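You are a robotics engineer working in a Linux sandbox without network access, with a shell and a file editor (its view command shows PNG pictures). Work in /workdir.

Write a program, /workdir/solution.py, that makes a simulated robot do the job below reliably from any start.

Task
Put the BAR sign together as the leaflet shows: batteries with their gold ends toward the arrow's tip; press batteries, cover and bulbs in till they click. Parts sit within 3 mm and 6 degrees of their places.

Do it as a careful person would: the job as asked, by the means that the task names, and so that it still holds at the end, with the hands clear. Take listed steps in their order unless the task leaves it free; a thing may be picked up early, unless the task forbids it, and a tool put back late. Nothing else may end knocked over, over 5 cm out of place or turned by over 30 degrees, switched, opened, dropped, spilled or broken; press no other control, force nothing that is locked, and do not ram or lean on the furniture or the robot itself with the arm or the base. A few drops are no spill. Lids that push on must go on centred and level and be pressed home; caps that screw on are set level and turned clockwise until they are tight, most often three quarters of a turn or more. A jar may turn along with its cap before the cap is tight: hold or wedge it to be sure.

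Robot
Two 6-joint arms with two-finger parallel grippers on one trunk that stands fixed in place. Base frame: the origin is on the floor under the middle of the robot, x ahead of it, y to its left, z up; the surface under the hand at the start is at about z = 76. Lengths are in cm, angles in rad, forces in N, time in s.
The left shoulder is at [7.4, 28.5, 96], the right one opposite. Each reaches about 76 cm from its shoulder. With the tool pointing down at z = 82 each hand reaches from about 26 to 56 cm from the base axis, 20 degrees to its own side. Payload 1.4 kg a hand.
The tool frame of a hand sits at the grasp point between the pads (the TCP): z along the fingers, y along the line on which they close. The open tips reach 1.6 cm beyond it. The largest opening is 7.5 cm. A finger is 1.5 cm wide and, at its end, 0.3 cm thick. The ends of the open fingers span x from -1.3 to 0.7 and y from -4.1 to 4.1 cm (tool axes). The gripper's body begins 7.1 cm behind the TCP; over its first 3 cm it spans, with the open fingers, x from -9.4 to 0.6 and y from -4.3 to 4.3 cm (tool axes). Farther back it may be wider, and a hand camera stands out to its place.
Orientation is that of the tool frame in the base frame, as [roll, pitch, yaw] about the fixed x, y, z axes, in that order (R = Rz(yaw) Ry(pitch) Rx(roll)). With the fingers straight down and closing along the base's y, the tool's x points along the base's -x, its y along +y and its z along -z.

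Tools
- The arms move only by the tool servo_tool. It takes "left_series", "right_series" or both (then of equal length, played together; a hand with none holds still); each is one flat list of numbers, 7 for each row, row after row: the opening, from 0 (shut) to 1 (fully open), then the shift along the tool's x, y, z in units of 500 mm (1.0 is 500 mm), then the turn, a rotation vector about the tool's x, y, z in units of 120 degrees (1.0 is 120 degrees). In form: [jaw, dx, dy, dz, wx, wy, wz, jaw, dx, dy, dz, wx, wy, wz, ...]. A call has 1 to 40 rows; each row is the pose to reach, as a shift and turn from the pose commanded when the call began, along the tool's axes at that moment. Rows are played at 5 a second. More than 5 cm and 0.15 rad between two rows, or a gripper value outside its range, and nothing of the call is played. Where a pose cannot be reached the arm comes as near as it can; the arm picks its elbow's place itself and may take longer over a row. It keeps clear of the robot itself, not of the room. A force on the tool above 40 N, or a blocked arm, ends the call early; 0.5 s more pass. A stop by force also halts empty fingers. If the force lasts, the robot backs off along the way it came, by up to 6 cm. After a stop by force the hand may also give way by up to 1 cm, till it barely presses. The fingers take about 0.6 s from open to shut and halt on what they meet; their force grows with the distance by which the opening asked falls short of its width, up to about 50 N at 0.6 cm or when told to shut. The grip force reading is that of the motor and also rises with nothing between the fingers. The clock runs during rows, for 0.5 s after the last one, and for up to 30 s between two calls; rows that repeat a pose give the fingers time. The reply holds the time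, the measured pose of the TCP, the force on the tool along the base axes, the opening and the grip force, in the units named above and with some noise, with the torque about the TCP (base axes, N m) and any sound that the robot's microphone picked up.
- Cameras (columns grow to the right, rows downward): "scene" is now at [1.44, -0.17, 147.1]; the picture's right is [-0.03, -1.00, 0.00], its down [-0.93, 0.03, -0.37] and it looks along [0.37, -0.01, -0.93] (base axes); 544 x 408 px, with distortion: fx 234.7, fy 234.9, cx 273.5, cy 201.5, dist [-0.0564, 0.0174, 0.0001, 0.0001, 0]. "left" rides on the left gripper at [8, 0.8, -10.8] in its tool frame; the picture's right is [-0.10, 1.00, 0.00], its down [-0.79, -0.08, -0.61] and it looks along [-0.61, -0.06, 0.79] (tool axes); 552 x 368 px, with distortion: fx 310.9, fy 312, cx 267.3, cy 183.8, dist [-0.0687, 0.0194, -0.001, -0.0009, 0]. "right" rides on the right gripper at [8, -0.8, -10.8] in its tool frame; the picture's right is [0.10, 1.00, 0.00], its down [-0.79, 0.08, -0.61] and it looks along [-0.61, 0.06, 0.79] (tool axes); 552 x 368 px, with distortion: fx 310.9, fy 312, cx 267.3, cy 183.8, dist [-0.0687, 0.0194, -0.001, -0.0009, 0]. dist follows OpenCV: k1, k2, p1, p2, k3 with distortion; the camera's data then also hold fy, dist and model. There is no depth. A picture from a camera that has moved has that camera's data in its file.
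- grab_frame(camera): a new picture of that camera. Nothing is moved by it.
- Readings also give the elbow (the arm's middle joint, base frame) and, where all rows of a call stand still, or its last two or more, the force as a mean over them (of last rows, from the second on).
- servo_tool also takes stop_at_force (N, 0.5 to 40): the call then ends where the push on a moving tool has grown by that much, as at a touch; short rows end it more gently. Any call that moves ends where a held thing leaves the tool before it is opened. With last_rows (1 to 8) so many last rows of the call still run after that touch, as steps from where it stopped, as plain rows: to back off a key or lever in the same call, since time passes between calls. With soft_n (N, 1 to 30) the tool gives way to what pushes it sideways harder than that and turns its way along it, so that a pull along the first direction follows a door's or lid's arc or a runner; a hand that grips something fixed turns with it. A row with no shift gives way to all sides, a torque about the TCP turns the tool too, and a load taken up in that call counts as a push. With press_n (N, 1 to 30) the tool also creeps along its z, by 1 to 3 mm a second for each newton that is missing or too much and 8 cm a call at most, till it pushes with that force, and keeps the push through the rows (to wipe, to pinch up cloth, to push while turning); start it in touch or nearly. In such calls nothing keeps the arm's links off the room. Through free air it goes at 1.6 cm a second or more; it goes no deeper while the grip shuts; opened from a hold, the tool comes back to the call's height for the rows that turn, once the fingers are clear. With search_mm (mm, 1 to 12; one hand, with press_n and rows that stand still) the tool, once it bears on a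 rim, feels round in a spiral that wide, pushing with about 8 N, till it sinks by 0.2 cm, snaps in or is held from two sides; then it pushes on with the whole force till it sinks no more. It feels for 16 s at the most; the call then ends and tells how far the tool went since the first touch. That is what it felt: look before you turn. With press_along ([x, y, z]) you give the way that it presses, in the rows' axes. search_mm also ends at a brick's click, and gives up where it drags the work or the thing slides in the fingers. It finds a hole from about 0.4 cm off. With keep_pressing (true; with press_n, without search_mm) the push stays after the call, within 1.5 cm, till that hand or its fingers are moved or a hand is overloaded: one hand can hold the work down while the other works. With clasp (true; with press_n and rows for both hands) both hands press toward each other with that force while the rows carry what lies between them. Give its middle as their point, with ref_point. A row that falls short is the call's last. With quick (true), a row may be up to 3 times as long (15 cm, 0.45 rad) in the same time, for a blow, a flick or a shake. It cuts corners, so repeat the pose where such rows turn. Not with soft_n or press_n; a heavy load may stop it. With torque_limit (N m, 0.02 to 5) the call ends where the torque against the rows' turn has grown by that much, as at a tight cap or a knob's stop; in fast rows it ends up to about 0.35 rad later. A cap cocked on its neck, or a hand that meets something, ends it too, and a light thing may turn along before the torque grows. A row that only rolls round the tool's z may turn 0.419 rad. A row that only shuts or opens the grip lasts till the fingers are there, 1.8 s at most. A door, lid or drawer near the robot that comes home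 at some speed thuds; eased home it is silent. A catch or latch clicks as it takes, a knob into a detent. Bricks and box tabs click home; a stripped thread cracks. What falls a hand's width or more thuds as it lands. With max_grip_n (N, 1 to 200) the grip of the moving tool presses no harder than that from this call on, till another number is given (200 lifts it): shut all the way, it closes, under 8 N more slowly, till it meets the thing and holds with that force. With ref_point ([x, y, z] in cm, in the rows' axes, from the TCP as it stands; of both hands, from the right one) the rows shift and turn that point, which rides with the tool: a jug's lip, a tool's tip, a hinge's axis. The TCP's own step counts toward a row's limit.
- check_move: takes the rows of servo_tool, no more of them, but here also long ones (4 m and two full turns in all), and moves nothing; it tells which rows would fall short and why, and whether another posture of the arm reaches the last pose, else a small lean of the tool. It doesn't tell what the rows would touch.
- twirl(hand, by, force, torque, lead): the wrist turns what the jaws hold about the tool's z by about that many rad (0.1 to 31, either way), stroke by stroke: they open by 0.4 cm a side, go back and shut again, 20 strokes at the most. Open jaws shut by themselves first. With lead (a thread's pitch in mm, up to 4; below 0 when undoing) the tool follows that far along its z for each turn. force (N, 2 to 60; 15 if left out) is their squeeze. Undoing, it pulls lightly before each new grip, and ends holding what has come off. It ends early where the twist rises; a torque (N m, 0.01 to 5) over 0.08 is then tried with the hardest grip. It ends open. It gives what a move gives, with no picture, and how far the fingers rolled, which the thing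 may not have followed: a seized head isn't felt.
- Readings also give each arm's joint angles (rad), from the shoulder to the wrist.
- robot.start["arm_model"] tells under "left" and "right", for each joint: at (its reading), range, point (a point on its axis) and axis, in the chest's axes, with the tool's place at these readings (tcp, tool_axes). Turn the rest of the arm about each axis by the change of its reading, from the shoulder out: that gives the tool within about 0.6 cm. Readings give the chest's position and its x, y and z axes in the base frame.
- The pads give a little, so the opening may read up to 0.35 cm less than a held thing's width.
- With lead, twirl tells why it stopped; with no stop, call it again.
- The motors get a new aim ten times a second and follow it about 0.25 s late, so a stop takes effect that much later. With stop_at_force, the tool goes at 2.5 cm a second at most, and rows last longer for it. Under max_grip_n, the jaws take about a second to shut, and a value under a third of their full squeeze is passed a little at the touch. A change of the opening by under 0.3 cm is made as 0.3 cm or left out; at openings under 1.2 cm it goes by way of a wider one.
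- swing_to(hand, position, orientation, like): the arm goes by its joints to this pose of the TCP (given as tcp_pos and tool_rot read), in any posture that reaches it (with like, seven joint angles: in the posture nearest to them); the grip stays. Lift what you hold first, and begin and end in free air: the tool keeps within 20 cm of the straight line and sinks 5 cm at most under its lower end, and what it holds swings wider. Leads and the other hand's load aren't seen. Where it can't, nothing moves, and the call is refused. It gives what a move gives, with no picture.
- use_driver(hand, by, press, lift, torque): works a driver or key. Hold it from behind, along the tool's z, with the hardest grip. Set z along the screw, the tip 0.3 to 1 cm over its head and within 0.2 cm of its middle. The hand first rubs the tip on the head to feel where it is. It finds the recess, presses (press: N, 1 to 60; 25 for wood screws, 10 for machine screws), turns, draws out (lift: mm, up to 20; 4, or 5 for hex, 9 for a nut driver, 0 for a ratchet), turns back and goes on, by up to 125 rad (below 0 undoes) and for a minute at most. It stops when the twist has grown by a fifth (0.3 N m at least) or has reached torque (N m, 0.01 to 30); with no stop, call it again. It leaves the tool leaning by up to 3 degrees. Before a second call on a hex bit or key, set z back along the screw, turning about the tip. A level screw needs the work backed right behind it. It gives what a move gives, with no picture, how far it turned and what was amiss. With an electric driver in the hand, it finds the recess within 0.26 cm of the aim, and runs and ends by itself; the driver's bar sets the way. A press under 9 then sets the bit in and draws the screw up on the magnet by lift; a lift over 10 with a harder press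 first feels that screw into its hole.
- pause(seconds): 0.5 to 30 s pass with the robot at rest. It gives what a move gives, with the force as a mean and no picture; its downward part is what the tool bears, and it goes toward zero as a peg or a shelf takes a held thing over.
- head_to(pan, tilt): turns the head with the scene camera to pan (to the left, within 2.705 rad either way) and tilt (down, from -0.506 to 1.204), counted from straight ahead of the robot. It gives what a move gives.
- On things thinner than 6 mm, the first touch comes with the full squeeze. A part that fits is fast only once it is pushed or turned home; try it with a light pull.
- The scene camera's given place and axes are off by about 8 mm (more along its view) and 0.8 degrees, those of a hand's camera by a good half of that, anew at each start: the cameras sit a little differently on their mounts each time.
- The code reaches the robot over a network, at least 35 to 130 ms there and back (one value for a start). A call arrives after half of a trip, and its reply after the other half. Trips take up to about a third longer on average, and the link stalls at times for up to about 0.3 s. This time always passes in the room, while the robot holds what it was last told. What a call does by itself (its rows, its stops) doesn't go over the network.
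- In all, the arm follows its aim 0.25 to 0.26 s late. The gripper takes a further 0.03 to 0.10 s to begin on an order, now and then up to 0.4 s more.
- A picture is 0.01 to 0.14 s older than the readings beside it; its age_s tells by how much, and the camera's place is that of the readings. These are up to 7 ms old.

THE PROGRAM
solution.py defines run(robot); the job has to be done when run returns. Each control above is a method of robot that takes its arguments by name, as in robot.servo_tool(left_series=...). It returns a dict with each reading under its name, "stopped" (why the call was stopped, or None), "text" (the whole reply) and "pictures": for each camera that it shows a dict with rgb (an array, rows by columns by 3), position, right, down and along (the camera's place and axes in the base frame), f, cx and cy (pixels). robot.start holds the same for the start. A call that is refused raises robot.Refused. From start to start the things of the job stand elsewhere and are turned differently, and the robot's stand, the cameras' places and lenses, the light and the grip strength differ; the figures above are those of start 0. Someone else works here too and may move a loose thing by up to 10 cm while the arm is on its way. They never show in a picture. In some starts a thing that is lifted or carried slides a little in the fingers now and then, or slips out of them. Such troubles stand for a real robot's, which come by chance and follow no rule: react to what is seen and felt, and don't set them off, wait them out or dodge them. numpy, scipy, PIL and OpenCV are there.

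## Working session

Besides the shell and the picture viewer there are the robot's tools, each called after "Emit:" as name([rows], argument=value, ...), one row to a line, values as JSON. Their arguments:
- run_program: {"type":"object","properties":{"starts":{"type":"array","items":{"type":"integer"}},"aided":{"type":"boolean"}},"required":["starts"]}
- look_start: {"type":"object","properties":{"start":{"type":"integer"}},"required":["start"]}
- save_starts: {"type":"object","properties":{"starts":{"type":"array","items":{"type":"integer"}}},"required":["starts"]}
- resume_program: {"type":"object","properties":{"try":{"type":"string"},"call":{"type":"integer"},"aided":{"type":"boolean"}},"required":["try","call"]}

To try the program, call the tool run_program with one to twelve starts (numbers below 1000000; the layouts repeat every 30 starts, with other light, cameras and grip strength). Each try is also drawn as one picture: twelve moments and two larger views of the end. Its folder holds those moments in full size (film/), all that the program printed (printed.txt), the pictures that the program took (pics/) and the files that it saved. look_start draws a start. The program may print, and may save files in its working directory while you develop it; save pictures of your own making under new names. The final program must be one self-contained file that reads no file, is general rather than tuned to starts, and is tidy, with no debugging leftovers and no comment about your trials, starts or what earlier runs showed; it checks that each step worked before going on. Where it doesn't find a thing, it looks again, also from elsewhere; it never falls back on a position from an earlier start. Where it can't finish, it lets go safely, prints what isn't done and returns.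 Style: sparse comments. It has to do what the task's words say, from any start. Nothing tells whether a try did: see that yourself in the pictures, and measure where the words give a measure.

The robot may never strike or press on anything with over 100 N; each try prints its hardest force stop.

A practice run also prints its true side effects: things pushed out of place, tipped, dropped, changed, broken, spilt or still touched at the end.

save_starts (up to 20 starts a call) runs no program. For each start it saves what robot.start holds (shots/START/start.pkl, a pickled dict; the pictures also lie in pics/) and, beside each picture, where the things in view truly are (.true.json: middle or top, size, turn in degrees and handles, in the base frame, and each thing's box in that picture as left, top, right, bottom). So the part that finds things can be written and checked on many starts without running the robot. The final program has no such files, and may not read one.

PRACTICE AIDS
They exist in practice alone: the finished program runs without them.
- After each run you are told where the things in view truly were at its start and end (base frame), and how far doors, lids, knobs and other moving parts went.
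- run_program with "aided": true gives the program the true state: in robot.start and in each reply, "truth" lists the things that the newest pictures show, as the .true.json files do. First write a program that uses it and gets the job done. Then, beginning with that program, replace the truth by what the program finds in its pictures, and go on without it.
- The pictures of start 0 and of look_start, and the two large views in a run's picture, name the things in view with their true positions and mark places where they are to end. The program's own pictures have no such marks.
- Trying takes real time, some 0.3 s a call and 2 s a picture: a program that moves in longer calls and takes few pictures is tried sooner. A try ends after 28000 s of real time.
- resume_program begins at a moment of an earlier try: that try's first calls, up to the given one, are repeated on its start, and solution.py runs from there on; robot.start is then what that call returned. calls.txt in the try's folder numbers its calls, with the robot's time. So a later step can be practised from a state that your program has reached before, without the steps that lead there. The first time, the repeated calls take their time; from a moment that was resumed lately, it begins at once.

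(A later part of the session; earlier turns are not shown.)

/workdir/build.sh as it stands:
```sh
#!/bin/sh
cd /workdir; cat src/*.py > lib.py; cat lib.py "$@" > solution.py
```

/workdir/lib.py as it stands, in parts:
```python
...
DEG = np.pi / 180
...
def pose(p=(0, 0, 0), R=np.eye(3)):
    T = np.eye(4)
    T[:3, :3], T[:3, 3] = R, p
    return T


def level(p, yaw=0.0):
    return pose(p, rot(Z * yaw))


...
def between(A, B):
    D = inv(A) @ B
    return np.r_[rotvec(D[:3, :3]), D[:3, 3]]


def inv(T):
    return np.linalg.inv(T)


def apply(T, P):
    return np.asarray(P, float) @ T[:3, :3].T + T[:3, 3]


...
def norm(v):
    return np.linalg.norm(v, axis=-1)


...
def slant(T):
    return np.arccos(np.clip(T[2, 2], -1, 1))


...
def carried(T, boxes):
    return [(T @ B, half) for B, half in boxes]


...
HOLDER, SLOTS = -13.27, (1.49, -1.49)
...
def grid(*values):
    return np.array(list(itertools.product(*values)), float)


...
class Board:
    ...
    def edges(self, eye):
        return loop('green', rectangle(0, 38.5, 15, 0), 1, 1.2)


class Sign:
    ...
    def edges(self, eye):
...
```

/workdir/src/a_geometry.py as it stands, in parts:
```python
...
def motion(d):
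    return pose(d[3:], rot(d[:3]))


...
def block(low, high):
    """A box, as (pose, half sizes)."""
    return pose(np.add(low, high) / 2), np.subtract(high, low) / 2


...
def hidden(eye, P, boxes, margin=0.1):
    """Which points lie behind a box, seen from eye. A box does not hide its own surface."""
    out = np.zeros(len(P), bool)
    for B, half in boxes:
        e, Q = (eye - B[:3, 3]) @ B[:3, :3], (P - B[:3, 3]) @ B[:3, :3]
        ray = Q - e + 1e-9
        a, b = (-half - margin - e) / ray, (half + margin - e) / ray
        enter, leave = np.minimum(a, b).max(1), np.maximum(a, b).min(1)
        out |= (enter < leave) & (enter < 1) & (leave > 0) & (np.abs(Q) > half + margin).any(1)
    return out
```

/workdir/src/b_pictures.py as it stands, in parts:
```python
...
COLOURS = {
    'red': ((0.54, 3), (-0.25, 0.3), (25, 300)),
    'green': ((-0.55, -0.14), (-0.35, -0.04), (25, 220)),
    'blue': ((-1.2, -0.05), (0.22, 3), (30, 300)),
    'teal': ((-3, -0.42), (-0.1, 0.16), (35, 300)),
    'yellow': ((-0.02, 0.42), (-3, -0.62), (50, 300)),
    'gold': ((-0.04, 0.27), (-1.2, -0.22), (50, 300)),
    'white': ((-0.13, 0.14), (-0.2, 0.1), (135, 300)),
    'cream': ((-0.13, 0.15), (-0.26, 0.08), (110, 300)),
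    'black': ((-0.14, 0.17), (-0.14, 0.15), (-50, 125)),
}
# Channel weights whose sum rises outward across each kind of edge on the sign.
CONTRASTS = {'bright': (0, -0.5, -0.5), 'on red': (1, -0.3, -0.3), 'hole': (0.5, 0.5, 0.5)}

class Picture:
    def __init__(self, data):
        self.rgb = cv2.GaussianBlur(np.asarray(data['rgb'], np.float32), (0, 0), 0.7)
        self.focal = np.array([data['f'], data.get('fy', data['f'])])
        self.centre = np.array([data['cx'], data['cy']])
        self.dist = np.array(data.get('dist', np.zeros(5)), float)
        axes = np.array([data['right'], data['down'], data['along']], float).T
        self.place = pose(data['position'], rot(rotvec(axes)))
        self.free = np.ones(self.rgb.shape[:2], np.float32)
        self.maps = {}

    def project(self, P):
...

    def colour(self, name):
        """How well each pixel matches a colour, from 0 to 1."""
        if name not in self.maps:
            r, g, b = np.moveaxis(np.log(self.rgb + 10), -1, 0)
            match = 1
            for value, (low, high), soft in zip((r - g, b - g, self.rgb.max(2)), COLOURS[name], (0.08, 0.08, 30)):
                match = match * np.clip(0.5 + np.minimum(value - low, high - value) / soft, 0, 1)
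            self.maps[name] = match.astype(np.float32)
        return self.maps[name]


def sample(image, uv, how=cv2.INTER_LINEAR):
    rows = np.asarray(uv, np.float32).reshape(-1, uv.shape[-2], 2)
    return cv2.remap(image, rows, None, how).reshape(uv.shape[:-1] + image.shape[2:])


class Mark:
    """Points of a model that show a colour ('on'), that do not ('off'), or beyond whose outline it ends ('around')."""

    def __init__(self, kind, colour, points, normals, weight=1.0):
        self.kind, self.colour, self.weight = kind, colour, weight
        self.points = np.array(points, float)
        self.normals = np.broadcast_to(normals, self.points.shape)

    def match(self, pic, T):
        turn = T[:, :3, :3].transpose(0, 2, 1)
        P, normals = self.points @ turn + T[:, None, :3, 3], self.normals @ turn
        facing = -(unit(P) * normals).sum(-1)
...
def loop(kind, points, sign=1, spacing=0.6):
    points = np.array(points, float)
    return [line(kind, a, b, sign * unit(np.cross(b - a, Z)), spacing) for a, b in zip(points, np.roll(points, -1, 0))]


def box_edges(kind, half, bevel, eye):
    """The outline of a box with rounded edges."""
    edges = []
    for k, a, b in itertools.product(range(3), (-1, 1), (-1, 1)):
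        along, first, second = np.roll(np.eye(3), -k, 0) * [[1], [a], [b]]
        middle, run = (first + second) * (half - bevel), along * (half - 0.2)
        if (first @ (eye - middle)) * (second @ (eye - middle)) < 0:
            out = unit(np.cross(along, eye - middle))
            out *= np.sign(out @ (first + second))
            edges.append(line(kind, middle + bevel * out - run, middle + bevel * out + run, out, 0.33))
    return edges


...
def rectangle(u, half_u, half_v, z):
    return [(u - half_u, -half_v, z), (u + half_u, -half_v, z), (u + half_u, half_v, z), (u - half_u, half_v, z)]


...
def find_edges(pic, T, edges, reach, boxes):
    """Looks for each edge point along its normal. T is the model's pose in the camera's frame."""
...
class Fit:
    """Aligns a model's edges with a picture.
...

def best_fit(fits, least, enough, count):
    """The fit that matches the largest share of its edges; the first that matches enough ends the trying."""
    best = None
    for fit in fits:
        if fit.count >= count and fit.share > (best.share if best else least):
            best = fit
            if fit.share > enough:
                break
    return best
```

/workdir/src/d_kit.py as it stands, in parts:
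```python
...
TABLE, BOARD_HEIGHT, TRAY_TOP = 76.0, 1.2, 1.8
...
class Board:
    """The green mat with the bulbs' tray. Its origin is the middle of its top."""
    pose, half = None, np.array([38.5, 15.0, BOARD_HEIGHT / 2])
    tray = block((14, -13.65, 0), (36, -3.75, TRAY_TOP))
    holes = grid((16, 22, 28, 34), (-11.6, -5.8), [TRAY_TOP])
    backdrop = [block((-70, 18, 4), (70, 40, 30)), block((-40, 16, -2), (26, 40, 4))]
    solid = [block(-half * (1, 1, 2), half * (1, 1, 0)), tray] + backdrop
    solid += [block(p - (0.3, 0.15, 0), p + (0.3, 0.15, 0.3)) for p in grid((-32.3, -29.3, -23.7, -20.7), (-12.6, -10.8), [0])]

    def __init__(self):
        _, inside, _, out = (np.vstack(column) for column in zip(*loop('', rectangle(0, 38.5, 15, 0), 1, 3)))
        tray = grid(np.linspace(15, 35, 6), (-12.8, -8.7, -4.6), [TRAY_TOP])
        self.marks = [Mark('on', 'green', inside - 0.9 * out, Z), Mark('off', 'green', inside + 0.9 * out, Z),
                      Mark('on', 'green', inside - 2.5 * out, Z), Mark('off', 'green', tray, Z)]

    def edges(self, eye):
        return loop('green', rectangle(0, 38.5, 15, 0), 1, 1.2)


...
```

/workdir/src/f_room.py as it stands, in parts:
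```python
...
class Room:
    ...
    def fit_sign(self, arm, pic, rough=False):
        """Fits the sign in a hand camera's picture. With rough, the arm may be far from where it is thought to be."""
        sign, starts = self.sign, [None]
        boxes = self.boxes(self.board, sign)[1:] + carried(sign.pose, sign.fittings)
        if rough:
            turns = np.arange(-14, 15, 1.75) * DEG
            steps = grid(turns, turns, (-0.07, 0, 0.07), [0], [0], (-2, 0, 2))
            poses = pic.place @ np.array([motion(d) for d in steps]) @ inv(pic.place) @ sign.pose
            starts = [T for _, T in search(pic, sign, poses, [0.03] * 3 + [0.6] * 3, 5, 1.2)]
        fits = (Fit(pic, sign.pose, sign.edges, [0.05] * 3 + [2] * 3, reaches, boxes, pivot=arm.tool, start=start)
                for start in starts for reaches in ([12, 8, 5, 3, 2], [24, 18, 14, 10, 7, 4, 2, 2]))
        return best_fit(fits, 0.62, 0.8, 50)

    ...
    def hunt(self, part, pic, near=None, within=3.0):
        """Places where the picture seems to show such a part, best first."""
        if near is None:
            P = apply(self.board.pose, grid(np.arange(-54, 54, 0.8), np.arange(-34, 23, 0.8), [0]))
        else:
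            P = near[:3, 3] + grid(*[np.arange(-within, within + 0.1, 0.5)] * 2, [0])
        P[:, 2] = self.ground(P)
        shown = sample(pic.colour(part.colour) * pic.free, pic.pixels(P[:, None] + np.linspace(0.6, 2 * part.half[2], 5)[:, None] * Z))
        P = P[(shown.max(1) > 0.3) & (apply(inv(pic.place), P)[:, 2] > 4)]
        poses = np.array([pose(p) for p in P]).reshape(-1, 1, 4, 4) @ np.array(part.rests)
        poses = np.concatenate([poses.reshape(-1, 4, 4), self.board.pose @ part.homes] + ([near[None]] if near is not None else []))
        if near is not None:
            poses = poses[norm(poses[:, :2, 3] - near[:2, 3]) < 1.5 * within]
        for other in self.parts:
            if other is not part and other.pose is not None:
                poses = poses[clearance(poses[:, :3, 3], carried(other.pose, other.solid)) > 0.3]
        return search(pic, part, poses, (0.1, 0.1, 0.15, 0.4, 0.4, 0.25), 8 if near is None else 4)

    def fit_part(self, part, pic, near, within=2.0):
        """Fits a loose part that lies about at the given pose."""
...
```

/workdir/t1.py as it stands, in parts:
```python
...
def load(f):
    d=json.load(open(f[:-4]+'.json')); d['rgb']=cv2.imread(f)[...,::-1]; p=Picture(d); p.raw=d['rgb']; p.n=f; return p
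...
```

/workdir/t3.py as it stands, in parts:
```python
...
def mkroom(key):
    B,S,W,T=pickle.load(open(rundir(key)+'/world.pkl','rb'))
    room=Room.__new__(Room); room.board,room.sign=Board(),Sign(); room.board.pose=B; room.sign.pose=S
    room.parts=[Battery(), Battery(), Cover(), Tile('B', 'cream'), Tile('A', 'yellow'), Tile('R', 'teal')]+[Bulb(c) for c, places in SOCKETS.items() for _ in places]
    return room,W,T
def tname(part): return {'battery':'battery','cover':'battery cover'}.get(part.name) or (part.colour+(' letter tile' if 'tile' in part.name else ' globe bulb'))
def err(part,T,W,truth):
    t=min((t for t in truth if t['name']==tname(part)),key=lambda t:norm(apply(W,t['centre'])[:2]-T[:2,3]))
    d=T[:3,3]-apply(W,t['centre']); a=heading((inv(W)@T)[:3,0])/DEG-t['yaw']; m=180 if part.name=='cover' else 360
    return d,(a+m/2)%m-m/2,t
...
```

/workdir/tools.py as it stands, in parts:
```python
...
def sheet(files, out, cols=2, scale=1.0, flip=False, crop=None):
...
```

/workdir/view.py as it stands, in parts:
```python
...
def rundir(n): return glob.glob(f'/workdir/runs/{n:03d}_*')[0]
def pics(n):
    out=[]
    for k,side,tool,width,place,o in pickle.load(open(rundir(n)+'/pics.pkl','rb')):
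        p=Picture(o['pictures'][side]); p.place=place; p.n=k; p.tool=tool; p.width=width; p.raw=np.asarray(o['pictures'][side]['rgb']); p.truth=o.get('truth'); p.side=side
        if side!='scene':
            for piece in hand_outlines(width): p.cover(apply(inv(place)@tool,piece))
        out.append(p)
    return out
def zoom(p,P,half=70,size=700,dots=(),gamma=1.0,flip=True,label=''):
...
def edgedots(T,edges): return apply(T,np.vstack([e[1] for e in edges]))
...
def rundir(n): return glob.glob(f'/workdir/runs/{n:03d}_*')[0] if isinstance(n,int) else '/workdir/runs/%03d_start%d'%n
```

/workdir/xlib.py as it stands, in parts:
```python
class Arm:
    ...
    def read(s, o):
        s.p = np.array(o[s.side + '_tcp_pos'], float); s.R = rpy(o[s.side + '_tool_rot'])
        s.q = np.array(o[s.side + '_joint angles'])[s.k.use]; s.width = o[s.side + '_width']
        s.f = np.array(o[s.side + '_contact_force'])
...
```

```bash
cd /workdir && python3 - <<'E'
s=open('src/b_pictures.py').read()
s=s.replace("'teal': ((-3, -0.42), (-0.1, 0.16), (35, 300)),","'teal': ((-3, -0.24), (-0.08, 0.16), (35, 300)),")
a=s.index("    def colour(self, name):"); b=s.index("def sample(")
s=s[:a]+'''    def colour(self, name):
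        """How well each pixel matches a colour, from 0 to 1."""
        if name not in self.maps:
            self.maps[name] = colour_match(self.tones, name)
        return self.maps[name]


def colour_match(tones, name):
    match = np.float32(1)
    for value, (low, high), soft in zip(tones, COLOURS[name], (0.08, 0.08, 30)):
        match = match * np.clip(0.5 + np.minimum(value - low, high - value) / soft, 0, 1)
    return match


def balanced_tones(rgb):
    """The three values that COLOURS speaks of, with the camera's cast and brightness taken out by the green mat."""
    r, g, b = np.moveaxis(np.log(rgb + 10), -1, 0)
    tones = np.stack([r - g, b - g, rgb.max(2)])
    mat = colour_match(tones, 'green') > 0.5
    if mat.mean() > 0.015:
        seen = np.median(tones[:, mat], 1)
        tones[:2] -= np.clip(seen[:2] - MAT[:2], -0.12, 0.12)[:, None, None] * np.clip((258 - tones[2]) / 30, 0, 1)
        tones[2] *= np.clip(MAT[2] / seen[2], 0.7, 1.4) ** 0.7
    return tones


'''+s[b:]
s=s.replace("        self.maps = {}\n","        self.tones, self.maps = balanced_tones(self.rgb), {}\n")
s=s.replace("# Channel weights whose","MAT = (-0.32, -0.17, 110)\n# Channel weights whose")
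s=s.replace("(25, 300)","(25, 400)").replace("(30, 300)","(30, 400)").replace("(35, 300)","(35, 400)").replace("(50, 300)","(50, 400)").replace("(135, 300)","(135, 400)").replace("(110, 300)","(110, 400)")
open('src/b_pictures.py','w').write(s)
s=open('src/f_room.py').read()
s=s.replace("""            P = apply(self.board.pose, grid(np.arange(-54, 54, 0.8), np.arange(-34, 23, 0.8), [0]))
""","""            P = apply(self.board.pose, grid(np.arange(-54, 54, 0.8), np.arange(-34, 23, 0.8), [0]))
            if part.colour == 'black':
                P = P[norm(apply(inv(self.sign.pose), P) - HOLDER * X) > 3]
""")
open('src/f_room.py','w').write(s)
E
./build.sh; python3 t3.py; cat > t5.py <<'E'
from t3 import *
rng=np.random.default_rng(0); ims=[]
for st in (1,5,8,13,14,18,11,4):
    room,W,truth=mkroom((16,st)); P=pics((16,st))
    views=[p for p in P if p.side=='left'][5:]+([p for p in P if p.side=='right'][6:] if st!=1 else [])
    for p in views:
        t=min((t for t in truth if 'tile' in t['name'] or 'batt' in t['name'] or 'bulb' in t['name']),key=lambda t:norm(apply(inv(p.tool),apply(W,t['centre']))-(0,0,8)))
        part=[q for q in room.parts if tname(q)==t['name']][0]; res=[]; t0=time.time()
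        for k in range(5):
            near=level(apply(W,t['centre'])+np.r_[rng.uniform(-2,2,2),0],rng.uniform(0,7))
            f=room.fit_part(part,p,near,3.0); res.append(f)
        ok=[f for f in res if f]
        if not ok: print(st,p.n,part.name,'FAIL'); ims.append(zoom(p,apply(W,t['centre']),70,400,label=str(st))); continue
        f=max(ok,key=lambda f:f.share); d,a,_=err(part,f.pose,W,truth)
        sp=max(norm(g.pose[:3,3]-f.pose[:3,3]) for g in ok)
        tilt=slant(f.pose)/DEG if part.name!='battery' else abs(np.arcsin(f.pose[2,0]))/DEG
        bad=len(ok)<5 or sp>.15 or f.share<.75 or norm(d[:2])>.5 or (abs(a)>3 and 'bulb' not in part.name)
        if bad or '-v' in sys.argv: print(st,p.n,part.name,len(ok),f.count,round(f.share,2),d,round(a),'tilt',round(tilt),t['tilt'],'spread',round(sp,2),round((time.time()-t0)/5,1))
        if bad: ims.append(zoom(p,f.pose[:3,3],70,400,[(edgedots(f.pose,part.edges(apply(inv(f.pose),p.place[:3,3]))),(0,0,255))],label=str(st)))
if ims: sheet(ims[:12],'v/a.png',4)
E
python3 t5.py -v
```

```text
1 | attery 0.93[0.0,-6] X0.69 | cover 0.89[2.3,80] X0.86 | tile B 0.93[0.1,3] X0.75 | tile A 0.91[0.1,-7] X0.62 | tile R 0.94[0.2,-3] X0.00 | e bulb 0.84[0.6,-0] X0.87 | w bulb 0.78[0.4,0] X0.00
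5 | attery 0.93[0.2,0] X0.73 | cover  X0.89 | tile B 0.87[0.5,-5] X0.74 | tile A 0.93[0.4,-0] X0.68 | tile R 0.91[1.0,-4] X0.00 | e bulb 0.86[1.2,-0] X0.90 | w bulb 0.78[0.5,0] X0.78
8 | attery 0.90[0.2,0] X0.77 | cover 0.82[2.4,85] X0.84 | tile B 0.91[0.4,-2] X0.72 | tile A 0.92[0.5,-7] X0.66 | tile R 0.77[0.6,-179] X0.00 | e bulb 0.79[0.7,-0] X0.90 | w bulb 0.78[0.4,-0] X0.00
13 | attery 0.96[0.2,-5] X0.73 | cover 0.90[1.2,-13] X0.00 | tile B 0.95[0.1,-0] X0.75 | tile A 0.94[0.1,-4] X0.53 | tile R 0.75[0.8,1] X0.00 | e bulb 0.79[0.6,-0] X0.86 | w bulb 0.78[0.3,0] X0.00
14 | attery 0.95[0.2,-2] X0.80 | cover 0.91[1.3,86] X0.00 | tile B 0.91[0.2,3] X0.74 | tile A 0.94[0.1,-1] X0.69 | tile R 0.75[1.2,-11] X0.00 | e bulb 0.89[0.6,-0] X0.92 | w bulb 0.78[0.1,-0] X0.00
18 | attery 0.89[0.1,1] X0.77 | cover 0.88[2.3,88] X0.86 | tile B 0.92[1.6,0] X0.75 | tile A 0.94[0.2,101] X0.62 | tile R 0.90[0.1,-4] X0.00 | e bulb 0.81[0.5,-0] X0.88 | w bulb 0.78[0.2,0] X0.00
11 | attery 0.88[0.3,-0] X0.76 | cover 0.98[0.5,1] X0.00 | tile B 0.93[0.1,0] X0.73 | tile A 0.94[0.1,-1] X0.61 | tile R 0.79[0.9,-9] X0.00 | e bulb 0.85[0.5,-0] X0.89 | w bulb 0.78[0.4,0] X0.00
4 | attery 0.99[0.2,-0] X0.77 | cover 0.89[2.0,70] X0.92 | tile B 0.94[0.3,1] X0.75 | tile A 0.95[0.1,-2] X0.67 | tile R 0.89[1.4,-4] X0.00 | e bulb 0.83[0.4,0] X0.90 | w bulb 0.78[0.1,-0] X0.00
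1 17 battery 5 62 0.91 [ 0.01 -0.21  0.2 ] 0 tilt 0 113 spread 0.26 0.1
1 19 battery 5 66 0.97 [0.18 0.02 0.08] 0 tilt 1 0 spread 0.02 0.1
5 18 battery 5 63 0.93 [ 0.03 -0.18  0.01] 1 tilt 1 0 spread 0.02 0.1
5 20 battery 5 65 0.96 [ 0.12 -0.16  0.13] -1 tilt 2 0 spread 0.04 0.1
5 35 tile B 5 137 0.99 [-1.01 -0.28  0.27] 0 tilt 1 0 spread 0.01 0.2
5 37 tile A 5 104 1.0 [-0.8  -0.25  0.23] 0 tilt 0 0 spread 0.0 0.2
5 39 tile R 5 110 0.87 [-0.59 -0.42 -0.19] 0 tilt 2 0 spread 0.0 0.1
5 41 cover 2 45 0.55 [ 0.74 -1.02 -1.38] 90 tilt 13 21 spread 0.05 0.2
5 43 yellow bulb 5 52 0.79 [-0.75 -0.45  1.26] 86 tilt 2 0 spread 0.56 0.1
8 17 battery 5 65 0.96 [-0.22  0.26  0.21] -1 tilt 15 24 spread 0.05 0.1
8 19 battery 5 63 0.93 [0.06 0.42 0.2 ] -1 tilt 1 0 spread 0.04 0.1
8 34 tile B 5 125 0.9 [-0.8  -0.35  0.06] 0 tilt 1 0 spread 0.01 0.2
8 36 tile A 5 104 1.0 [-0.78 -0.18  0.12] -1 tilt 1 0 spread 0.01 0.1
8 38 tile R 5 115 0.91 [-0.99 -0.    0.1 ] 0 tilt 19 19 spread 0.01 0.2
8 40 cover 3 49 0.6 [ 1.4  -0.71 -0.85] 22 tilt 14 18 spread 0.65 0.2
8 42 yellow bulb 5 50 1.0 [-1.03 -0.    1.35] 78 tilt 3 0 spread 0.75 0.1
13 17 battery 5 66 0.97 [ 0.24 -0.08  0.2 ] 1 tilt 3 0 spread 0.09 0.1
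13 19 battery 5 59 0.87 [0.28 0.07 0.21] 0 tilt 1 0 spread 0.95 0.1
14 18 battery 5 60 0.88 [ 0.05 -1.61  0.48] 0 tilt 2 70 spread 0.18 0.1
14 20 battery 5 65 0.96 [ 0.19 -0.88  0.65] -3 tilt 4 0 spread 0.07 0.1
14 35 tile B 5 136 0.98 [ 0.07 -0.23  0.06] 0 tilt 1 0 spread 0.0 0.1
14 37 tile A 5 99 0.99 [ 0.06 -0.28  0.05] 0 tilt 1 0 spread 0.0 0.1
14 39 tile R 5 124 0.98 [ 0.02 -0.11  0.03] 0 tilt 22 22 spread 0.01 0.1
14 41 cover 5 81 0.99 [ 0.13 -0.21  0.08] 0 tilt 1 0 spread 0.01 0.1
14 43 yellow bulb 5 51 0.88 [ 0.15 -0.18  0.8 ] 0 tilt 1 0 spread 0.06 0.1
18 17 battery 5 58 0.85 [ 0.52 -0.12 -0.22] 2 tilt 6 81 spread 0.01 0.1
18 19 battery 5 65 0.96 [0.28 0.12 0.21] -2 tilt 2 47 spread 0.03 0.1
18 34 tile B 5 138 0.99 [-0.94 -0.23 -0.13] -1 tilt 1 0 spread 0.0 0.1
18 36 tile A 5 104 1.0 [-0.53 -0.37 -0.2 ] -1 tilt 1 0 spread 0.0 0.1
18 38 tile R 5 115 0.99 [-0.6  -0.17 -0.13] 0 tilt 1 0 spread 0.01 0.1
18 40 cover 5 73 0.89 [-0.01 -0.4  -0.43] 1 tilt 14 15 spread 1.66 0.1
18 42 yellow bulb 5 51 0.82 [-1.03 -0.1   1.41] 76 tilt 11 0 spread 0.79 0.1
11 17 battery 5 65 0.96 [ 0.31 -0.08  0.07] 0 tilt 0 118 spread 4.96 0.1
11 19 battery 5 63 0.93 [ 0.28 -0.    0.2 ] -3 tilt 2 0 spread 0.03 0.1
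4 18 battery 5 65 0.96 [0.2  0.17 0.06] 0 tilt 2 0 spread 0.01 0.1
4 20 battery 5 66 0.97 [0.19 0.4  0.12] 0 tilt 0 0 spread 0.02 0.1
4 35 tile B 5 138 0.99 [-0.86  0.25  0.39] 0 tilt 1 0 spread 0.0 0.1
4 37 tile A 5 104 1.0 [-1.07  0.67  0.47] 0 tilt 1 0 spread 0.0 0.1
4 39 tile R 5 122 0.96 [-0.7   0.05  0.25] 0 tilt 0 0 spread 0.0 0.1
4 41 cover 5 78 0.95 [-0.77  0.04  0.26] -1 tilt 15 16 spread 0.19 0.1
4 43 yellow bulb 5 48 0.83 [-0.23 -0.02  0.9 ] 2 tilt 3 0 spread 5.72 0.1
```

```bash
cd /workdir && cat > t6.py <<'E'
from t3 import *
ims=[]
for st,n,k in ((5,41,2),(8,40,2),(18,40,2),(4,41,2),(5,43,9),(18,42,9),(14,18,0),(13,19,0)):
    room,W,truth=mkroom((16,st)); p=[p for p in pics((16,st)) if p.n==n][0]; part=room.parts[k]
    t=min((t for t in truth if t['name']==tname(part)),key=lambda t:norm(apply(inv(p.tool),apply(W,t['centre']))-(0,0,8)))
    f=room.fit_part(part,p,level(apply(W,t['centre']),1),3.0)
    ims.append(zoom(p,apply(W,t['centre']),85,450,[(edgedots(f.pose,part.edges(apply(inv(f.pose),p.place[:3,3]))),(0,0,255))] if f else [],gamma=.7,label=str(st)))
sheet(ims,'v/a.png',4)
E
python3 t6.py
```

```text
(no output)
```

View /workdir/v/a.png

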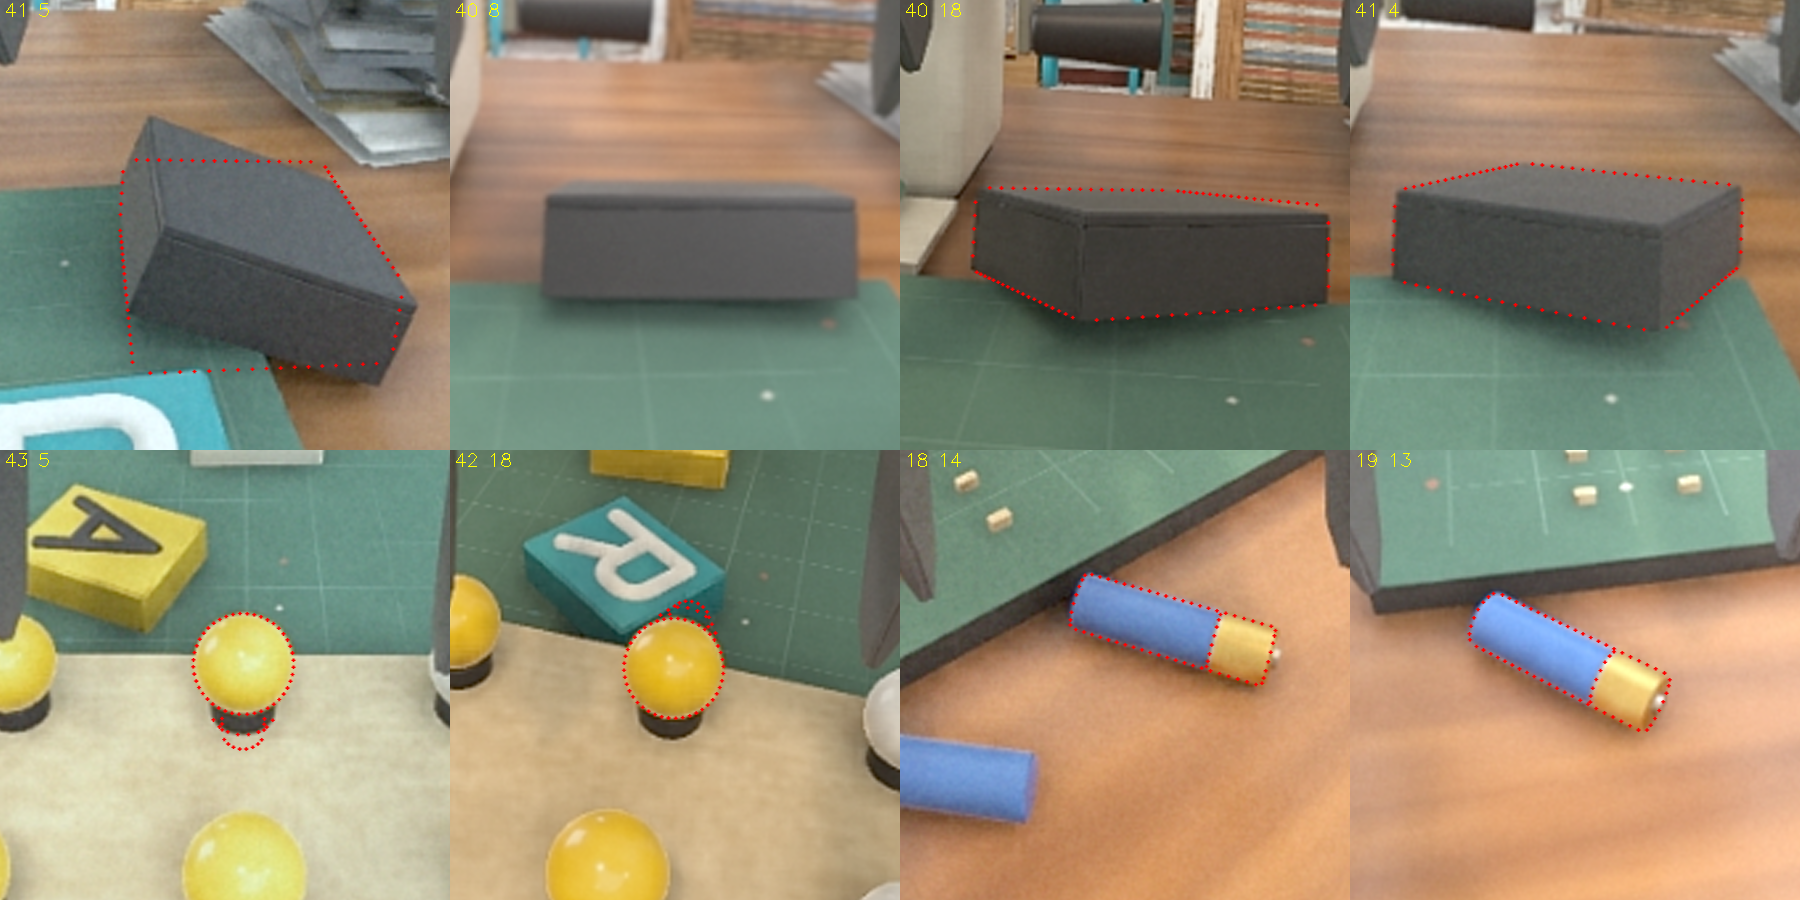

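```bash
cd /workdir && head -8 runs/016_start14/out.txt | cut -c1-150; python3 - <<'E'
from t3 import *
for st in (1,5,8,13,14,18,11,4):
    room,W,truth=mkroom((16,st)); p=pics((16,st))[0]
    f=Fit(p,room.sign.pose,room.sign.edges,[.002,.002,.05,1,1,.05],[3,2,2,1.5],carried(room.sign.pose,room.sign.fittings))
    b=Fit(p,room.board.pose,room.board.edges,[.002,.002,.05,1,1,.05],[3,2,2,1.5])
    print(st,between(room.board.pose,room.sign.pose)[[3,4,2]]*(1,1,57.3),f.count,round(f.share,2),between(b.pose,f.pose)[[3,4,2]]*(1,1,57.3),round(b.share,2))
log=pickle.load(open(rundir((16,14))+'/log.pkl','rb'))
for n,name,kw,o in log:
    if n in (18,20): print([ (t['centre']) for t in o['truth'] if t['name']=='battery'])
E
```

```text
mount [True, True]
board [ 59.68 -10.71  77.2 ] -90.302752073601 [ 60.5 -10.5  77.2] sign [-20.37   0.68   0.  ] [ 0.    0.   -0.18]
  sight 8 [54.4   9.54 91.06] 418 0.94 miss [-0.02  1.95  0.04] [-2.69  3.54  2.32] sd [0.01 0.02 0.01]
  sight 10 [56.55 18.64 86.12] 267 0.95 miss [-0.38 -1.2   0.65] [0.42 0.42 0.85] sd [0.01 0.01 0.02]
  sight 12 [55.26  0.58 87.05] 290 0.94 miss [-0.02  0.18 -0.04] [-0.34 -0.07 -0.04] sd [0.01 0.01 0.02]
  sight 14 [56.43 22.67 85.14] 209 0.98 miss [-0.07  0.07  0.22] [ 0.26  0.25 -0.02] sd [0.01 0.02 0.02]
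  sight 16 [48.38 13.8  86.13] 116 0.64 miss [-0.36 -0.46  1.6 ] [ 3.26 -0.98  1.08] sd [0.06 0.04 0.07]
left True
1 [-20.46   0.54  -0.5 ] 430 0.8 [-20.51   0.63  -0.23] 0.76
5 [-20.68   0.37   0.09] 438 0.82 [-20.59   0.52  -0.21] 0.74
8 [-20.52   0.34  -0.72] 477 0.89 [-20.56   0.43  -0.08] 0.71
13 [-20.61   0.7   -0.29] 471 0.86 [-20.61   0.54  -0.  ] 0.81
14 [-20.37   0.68  -0.18] 481 0.88 [-20.56   0.52  -0.04] 0.83
18 [-20.54   0.6   -0.65] 428 0.8 [-20.65   0.54   0.12] 0.86
11 [-20.42   0.8   -0.54] 405 0.76 [-20.58   0.57   0.01] 0.84
4 [-20.82   0.62  -0.43] 473 0.86 [-20.75   0.48   0.02] 0.87
[[42.7, 8.6, 76.7], [43.0, 15.4, 76.7]]
[[42.7, 8.6, 76.7], [43.0, 15.4, 76.7]]
```

```bash
cd /workdir && python3 - <<'E'
s=open('src/a_geometry.py').read()
s=s.replace("& (np.abs(Q) > half + margin).any(1)","& (np.abs((np.abs(Q) - half).max(1)) > margin)")
open('src/a_geometry.py','w').write(s)
s=open('src/b_pictures.py').read()
s=s.replace("'hole': (0.5, 0.5, 0.5)}","'hole': (0.5, 0.5, 0.5), 'wood': (-1, 0, 0)}")
s=s.replace("def box_edges(kind, half, bevel, eye):","def box_edges(kind, half, bevel, eye, spacing=0.33):").replace("middle + bevel * out + run, out, 0.33))","middle + bevel * out + run, out, spacing))")
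a=s.index("def best_fit")
s=s[:a]+'''def best_fit(fits, least, count, enough=2):
    """The fit with the most matched edge points beyond the missed ones. A share of enough ends the trying."""
    good = []
    for fit in fits:
        if fit.count >= count and fit.share > least:
            good.append(fit)
            if fit.share > enough:
                break
    return max(good, key=lambda fit: fit.count * (2 - 1 / fit.share), default=None)


'''
open('src/b_pictures.py','w').write(s)
s=open('src/d_kit.py').read()
s=s.replace("""        return loop('green', rectangle(0, 38.5, 15, 0), 1, 1.2)
""","""        centre, half = self.tray[0][:3, 3], self.tray[1]
        tray = [(kind, P + centre, along, out) for kind, P, along, out in box_edges('wood', half, 0, eye - centre, 0.6)]
        return loop('green', rectangle(0, 38.5, 15, 0), 1, 1.0) + tray
""").replace("block((14, -13.65, 0), (36, -3.75, TRAY_TOP))","block((14, -13.6, 0), (36, -3.8, TRAY_TOP))")
open('src/d_kit.py','w').write(s)
s=open('src/f_room.py').read()
s=s.replace("best_fit(fits, 0.62, 0.8, 50)","best_fit(fits, 0.7, 50, 0.82)")
open('src/f_room.py','w').write(s)
E
./build.sh; cat > t7.py <<'E'
from t3 import *
room,W,truth=mkroom((16,14)); p=[p for p in pics((16,14)) if p.n==16][0]
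f=room.fit_sign(types.SimpleNamespace(tool=p.tool),p); print(f and (f.count,f.share,f.motion))
ims=[zoom(p,(276,184),276,600,[(edgedots(room.sign.pose,room.sign.edges(apply(inv(room.sign.pose),p.place[:3,3]))),(0,255,255))])[100:500]]
for st in (5,8,14,18,4):
    room,W,truth=mkroom((16,st)); P=[p for p in pics((16,st)) if p.side=='right']; B=room.board.pose
    for p in (P[5],P[-1]):
        f=Fit(p,B,room.board.edges,[.02]*3+[1]*3,[18,12,8,5,3,2],pivot=p.tool)
        p.place=B@inv(f.pose)@p.place; E=[]
        for part in room.parts[3:6]:
            t=[t for t in truth if t['name']==tname(part)][0]
            g=room.fit_part(part,p,level(apply(W,t['centre'])),2)
            if g: E.append(err(part,g.pose,W,truth)[0])
        print(st,p.n,f.count,round(f.share,2),f.motion[3:],f.motion[:3]/DEG,'sd',f.spread[3:],'tiles',*E)
        if st in (5,18,4) and len(ims)<6: ims.append(zoom(p,(276,184),276,600,[(edgedots(B,room.board.edges(apply(inv(B),p.place[:3,3]))),(0,0,255))])[100:500])
sheet(ims,'v/a.png',2)
E
python3 t7.py
```

```text
(258, 0.9591078066914498, array([ 0.02,  0.01,  0.01,  0.69, -0.47, -0.21]))
5 33 85 0.77 [ 0.51 -0.17 -0.42] [ 0.29  0.19 -0.45] sd [0.03 0.04 0.03] tiles [-0.08 -0.04 -0.04] [-0.09 -0.05 -0.01] [-0.05  0.01 -0.03]
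5 43 112 0.72 [ 0.25 -0.58 -0.19] [-0.06  0.52 -0.1 ] sd [0.01 0.03 0.02] tiles [-0.11 -0.01 -0.08] [-0.09 -0.01 -0.15] [-0.07  0.03 -0.02]
8 32 66 0.63 [ 0.86 -0.22 -0.33] [-0.2  -0.28  0.22] sd [0.04 0.06 0.04] tiles [-0.32 -0.21 -0.15] [-0.16 -0.06 -0.06] [ 0.03 -0.07 -0.27]
8 42 71 0.56 [ 0.2  -0.   -0.13] [0.47 0.43 0.6 ] sd [0.02 0.03 0.02] tiles [-0.77 -0.12  0.04] [-0.69 -0.05 -0.01] [ 0.81 -0.52 -0.88]
14 33 87 0.78 [-0.22 -0.14 -0.01] [0.33 0.3  0.16] sd [0.03 0.04 0.04] tiles [-0.1  -0.    0.01] [-0.05 -0.04 -0.06] [ 0.03  0.02 -0.22]
14 43 113 0.73 [-0.17 -0.15 -0.05] [ 0.21  0.24 -0.  ] sd [0.01 0.02 0.02] tiles [-0.14 -0.   -0.01] [-0.12 -0.    0.  ] [ 0.01 -0.02 -0.24]
18 32 99 0.79 [ 0.51  0.04 -0.12] [0.61 0.32 0.37] sd [0.02 0.04 0.04] tiles [-0.01 -0.02 -0.11] [ 0.06  0.01 -0.15] [-0.05 -0.03 -0.06]
18 42 119 0.75 [ 0.46  0.16 -0.1 ] [0.49 0.4  0.34] sd [0.01 0.02 0.02] tiles [-0.01 -0.05 -0.14] [ 0.01 -0.02 -0.12] [-0.05 -0.04 -0.08]
4 33 94 0.8 [ 0.13  0.15 -0.21] [0.44 0.3  0.27] sd [0.03 0.04 0.03] tiles [-0.11 -0.07 -0.  ] [-0.12 -0.02  0.01] [-0.03 -0.03 -0.08]
4 43 110 0.7 [ 0.22 -0.02 -0.28] [0.48 0.18 0.47] sd [0.01 0.02 0.02] tiles [ 0.06 -0.02 -0.16] [-0.18 -0.02  0.03] [-0.07 -0.01 -0.07]
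```

```bash
cd /workdir && cat > t7.py <<'E'
from t3 import *
ims=[]
for st in (8,18):
    room,W,truth=mkroom((16,st)); P=[p for p in pics((16,st)) if p.side=='right']; B=room.board.pose
    for p in (P[5],P[-1]):
        f=Fit(p,B,room.board.edges,[.02]*3+[1]*3,[18,12,8,5,3,2],pivot=p.tool)
        T=inv(p.place)@f.pose; Q,uv,nn,seen=find_edges(p,T,room.board.edges(inv(T)[:3,3]),4,[])
        ims.append(zoom(p,(276,184),276,800,[(edgedots(f.pose,room.board.edges(apply(inv(B),p.place[:3,3]))),(0,0,255)),(uv,(255,0,0))])[270:667])
sheet(ims,'v/a.png',2)
E
python3 t7.py
```

```text
(no output)
```

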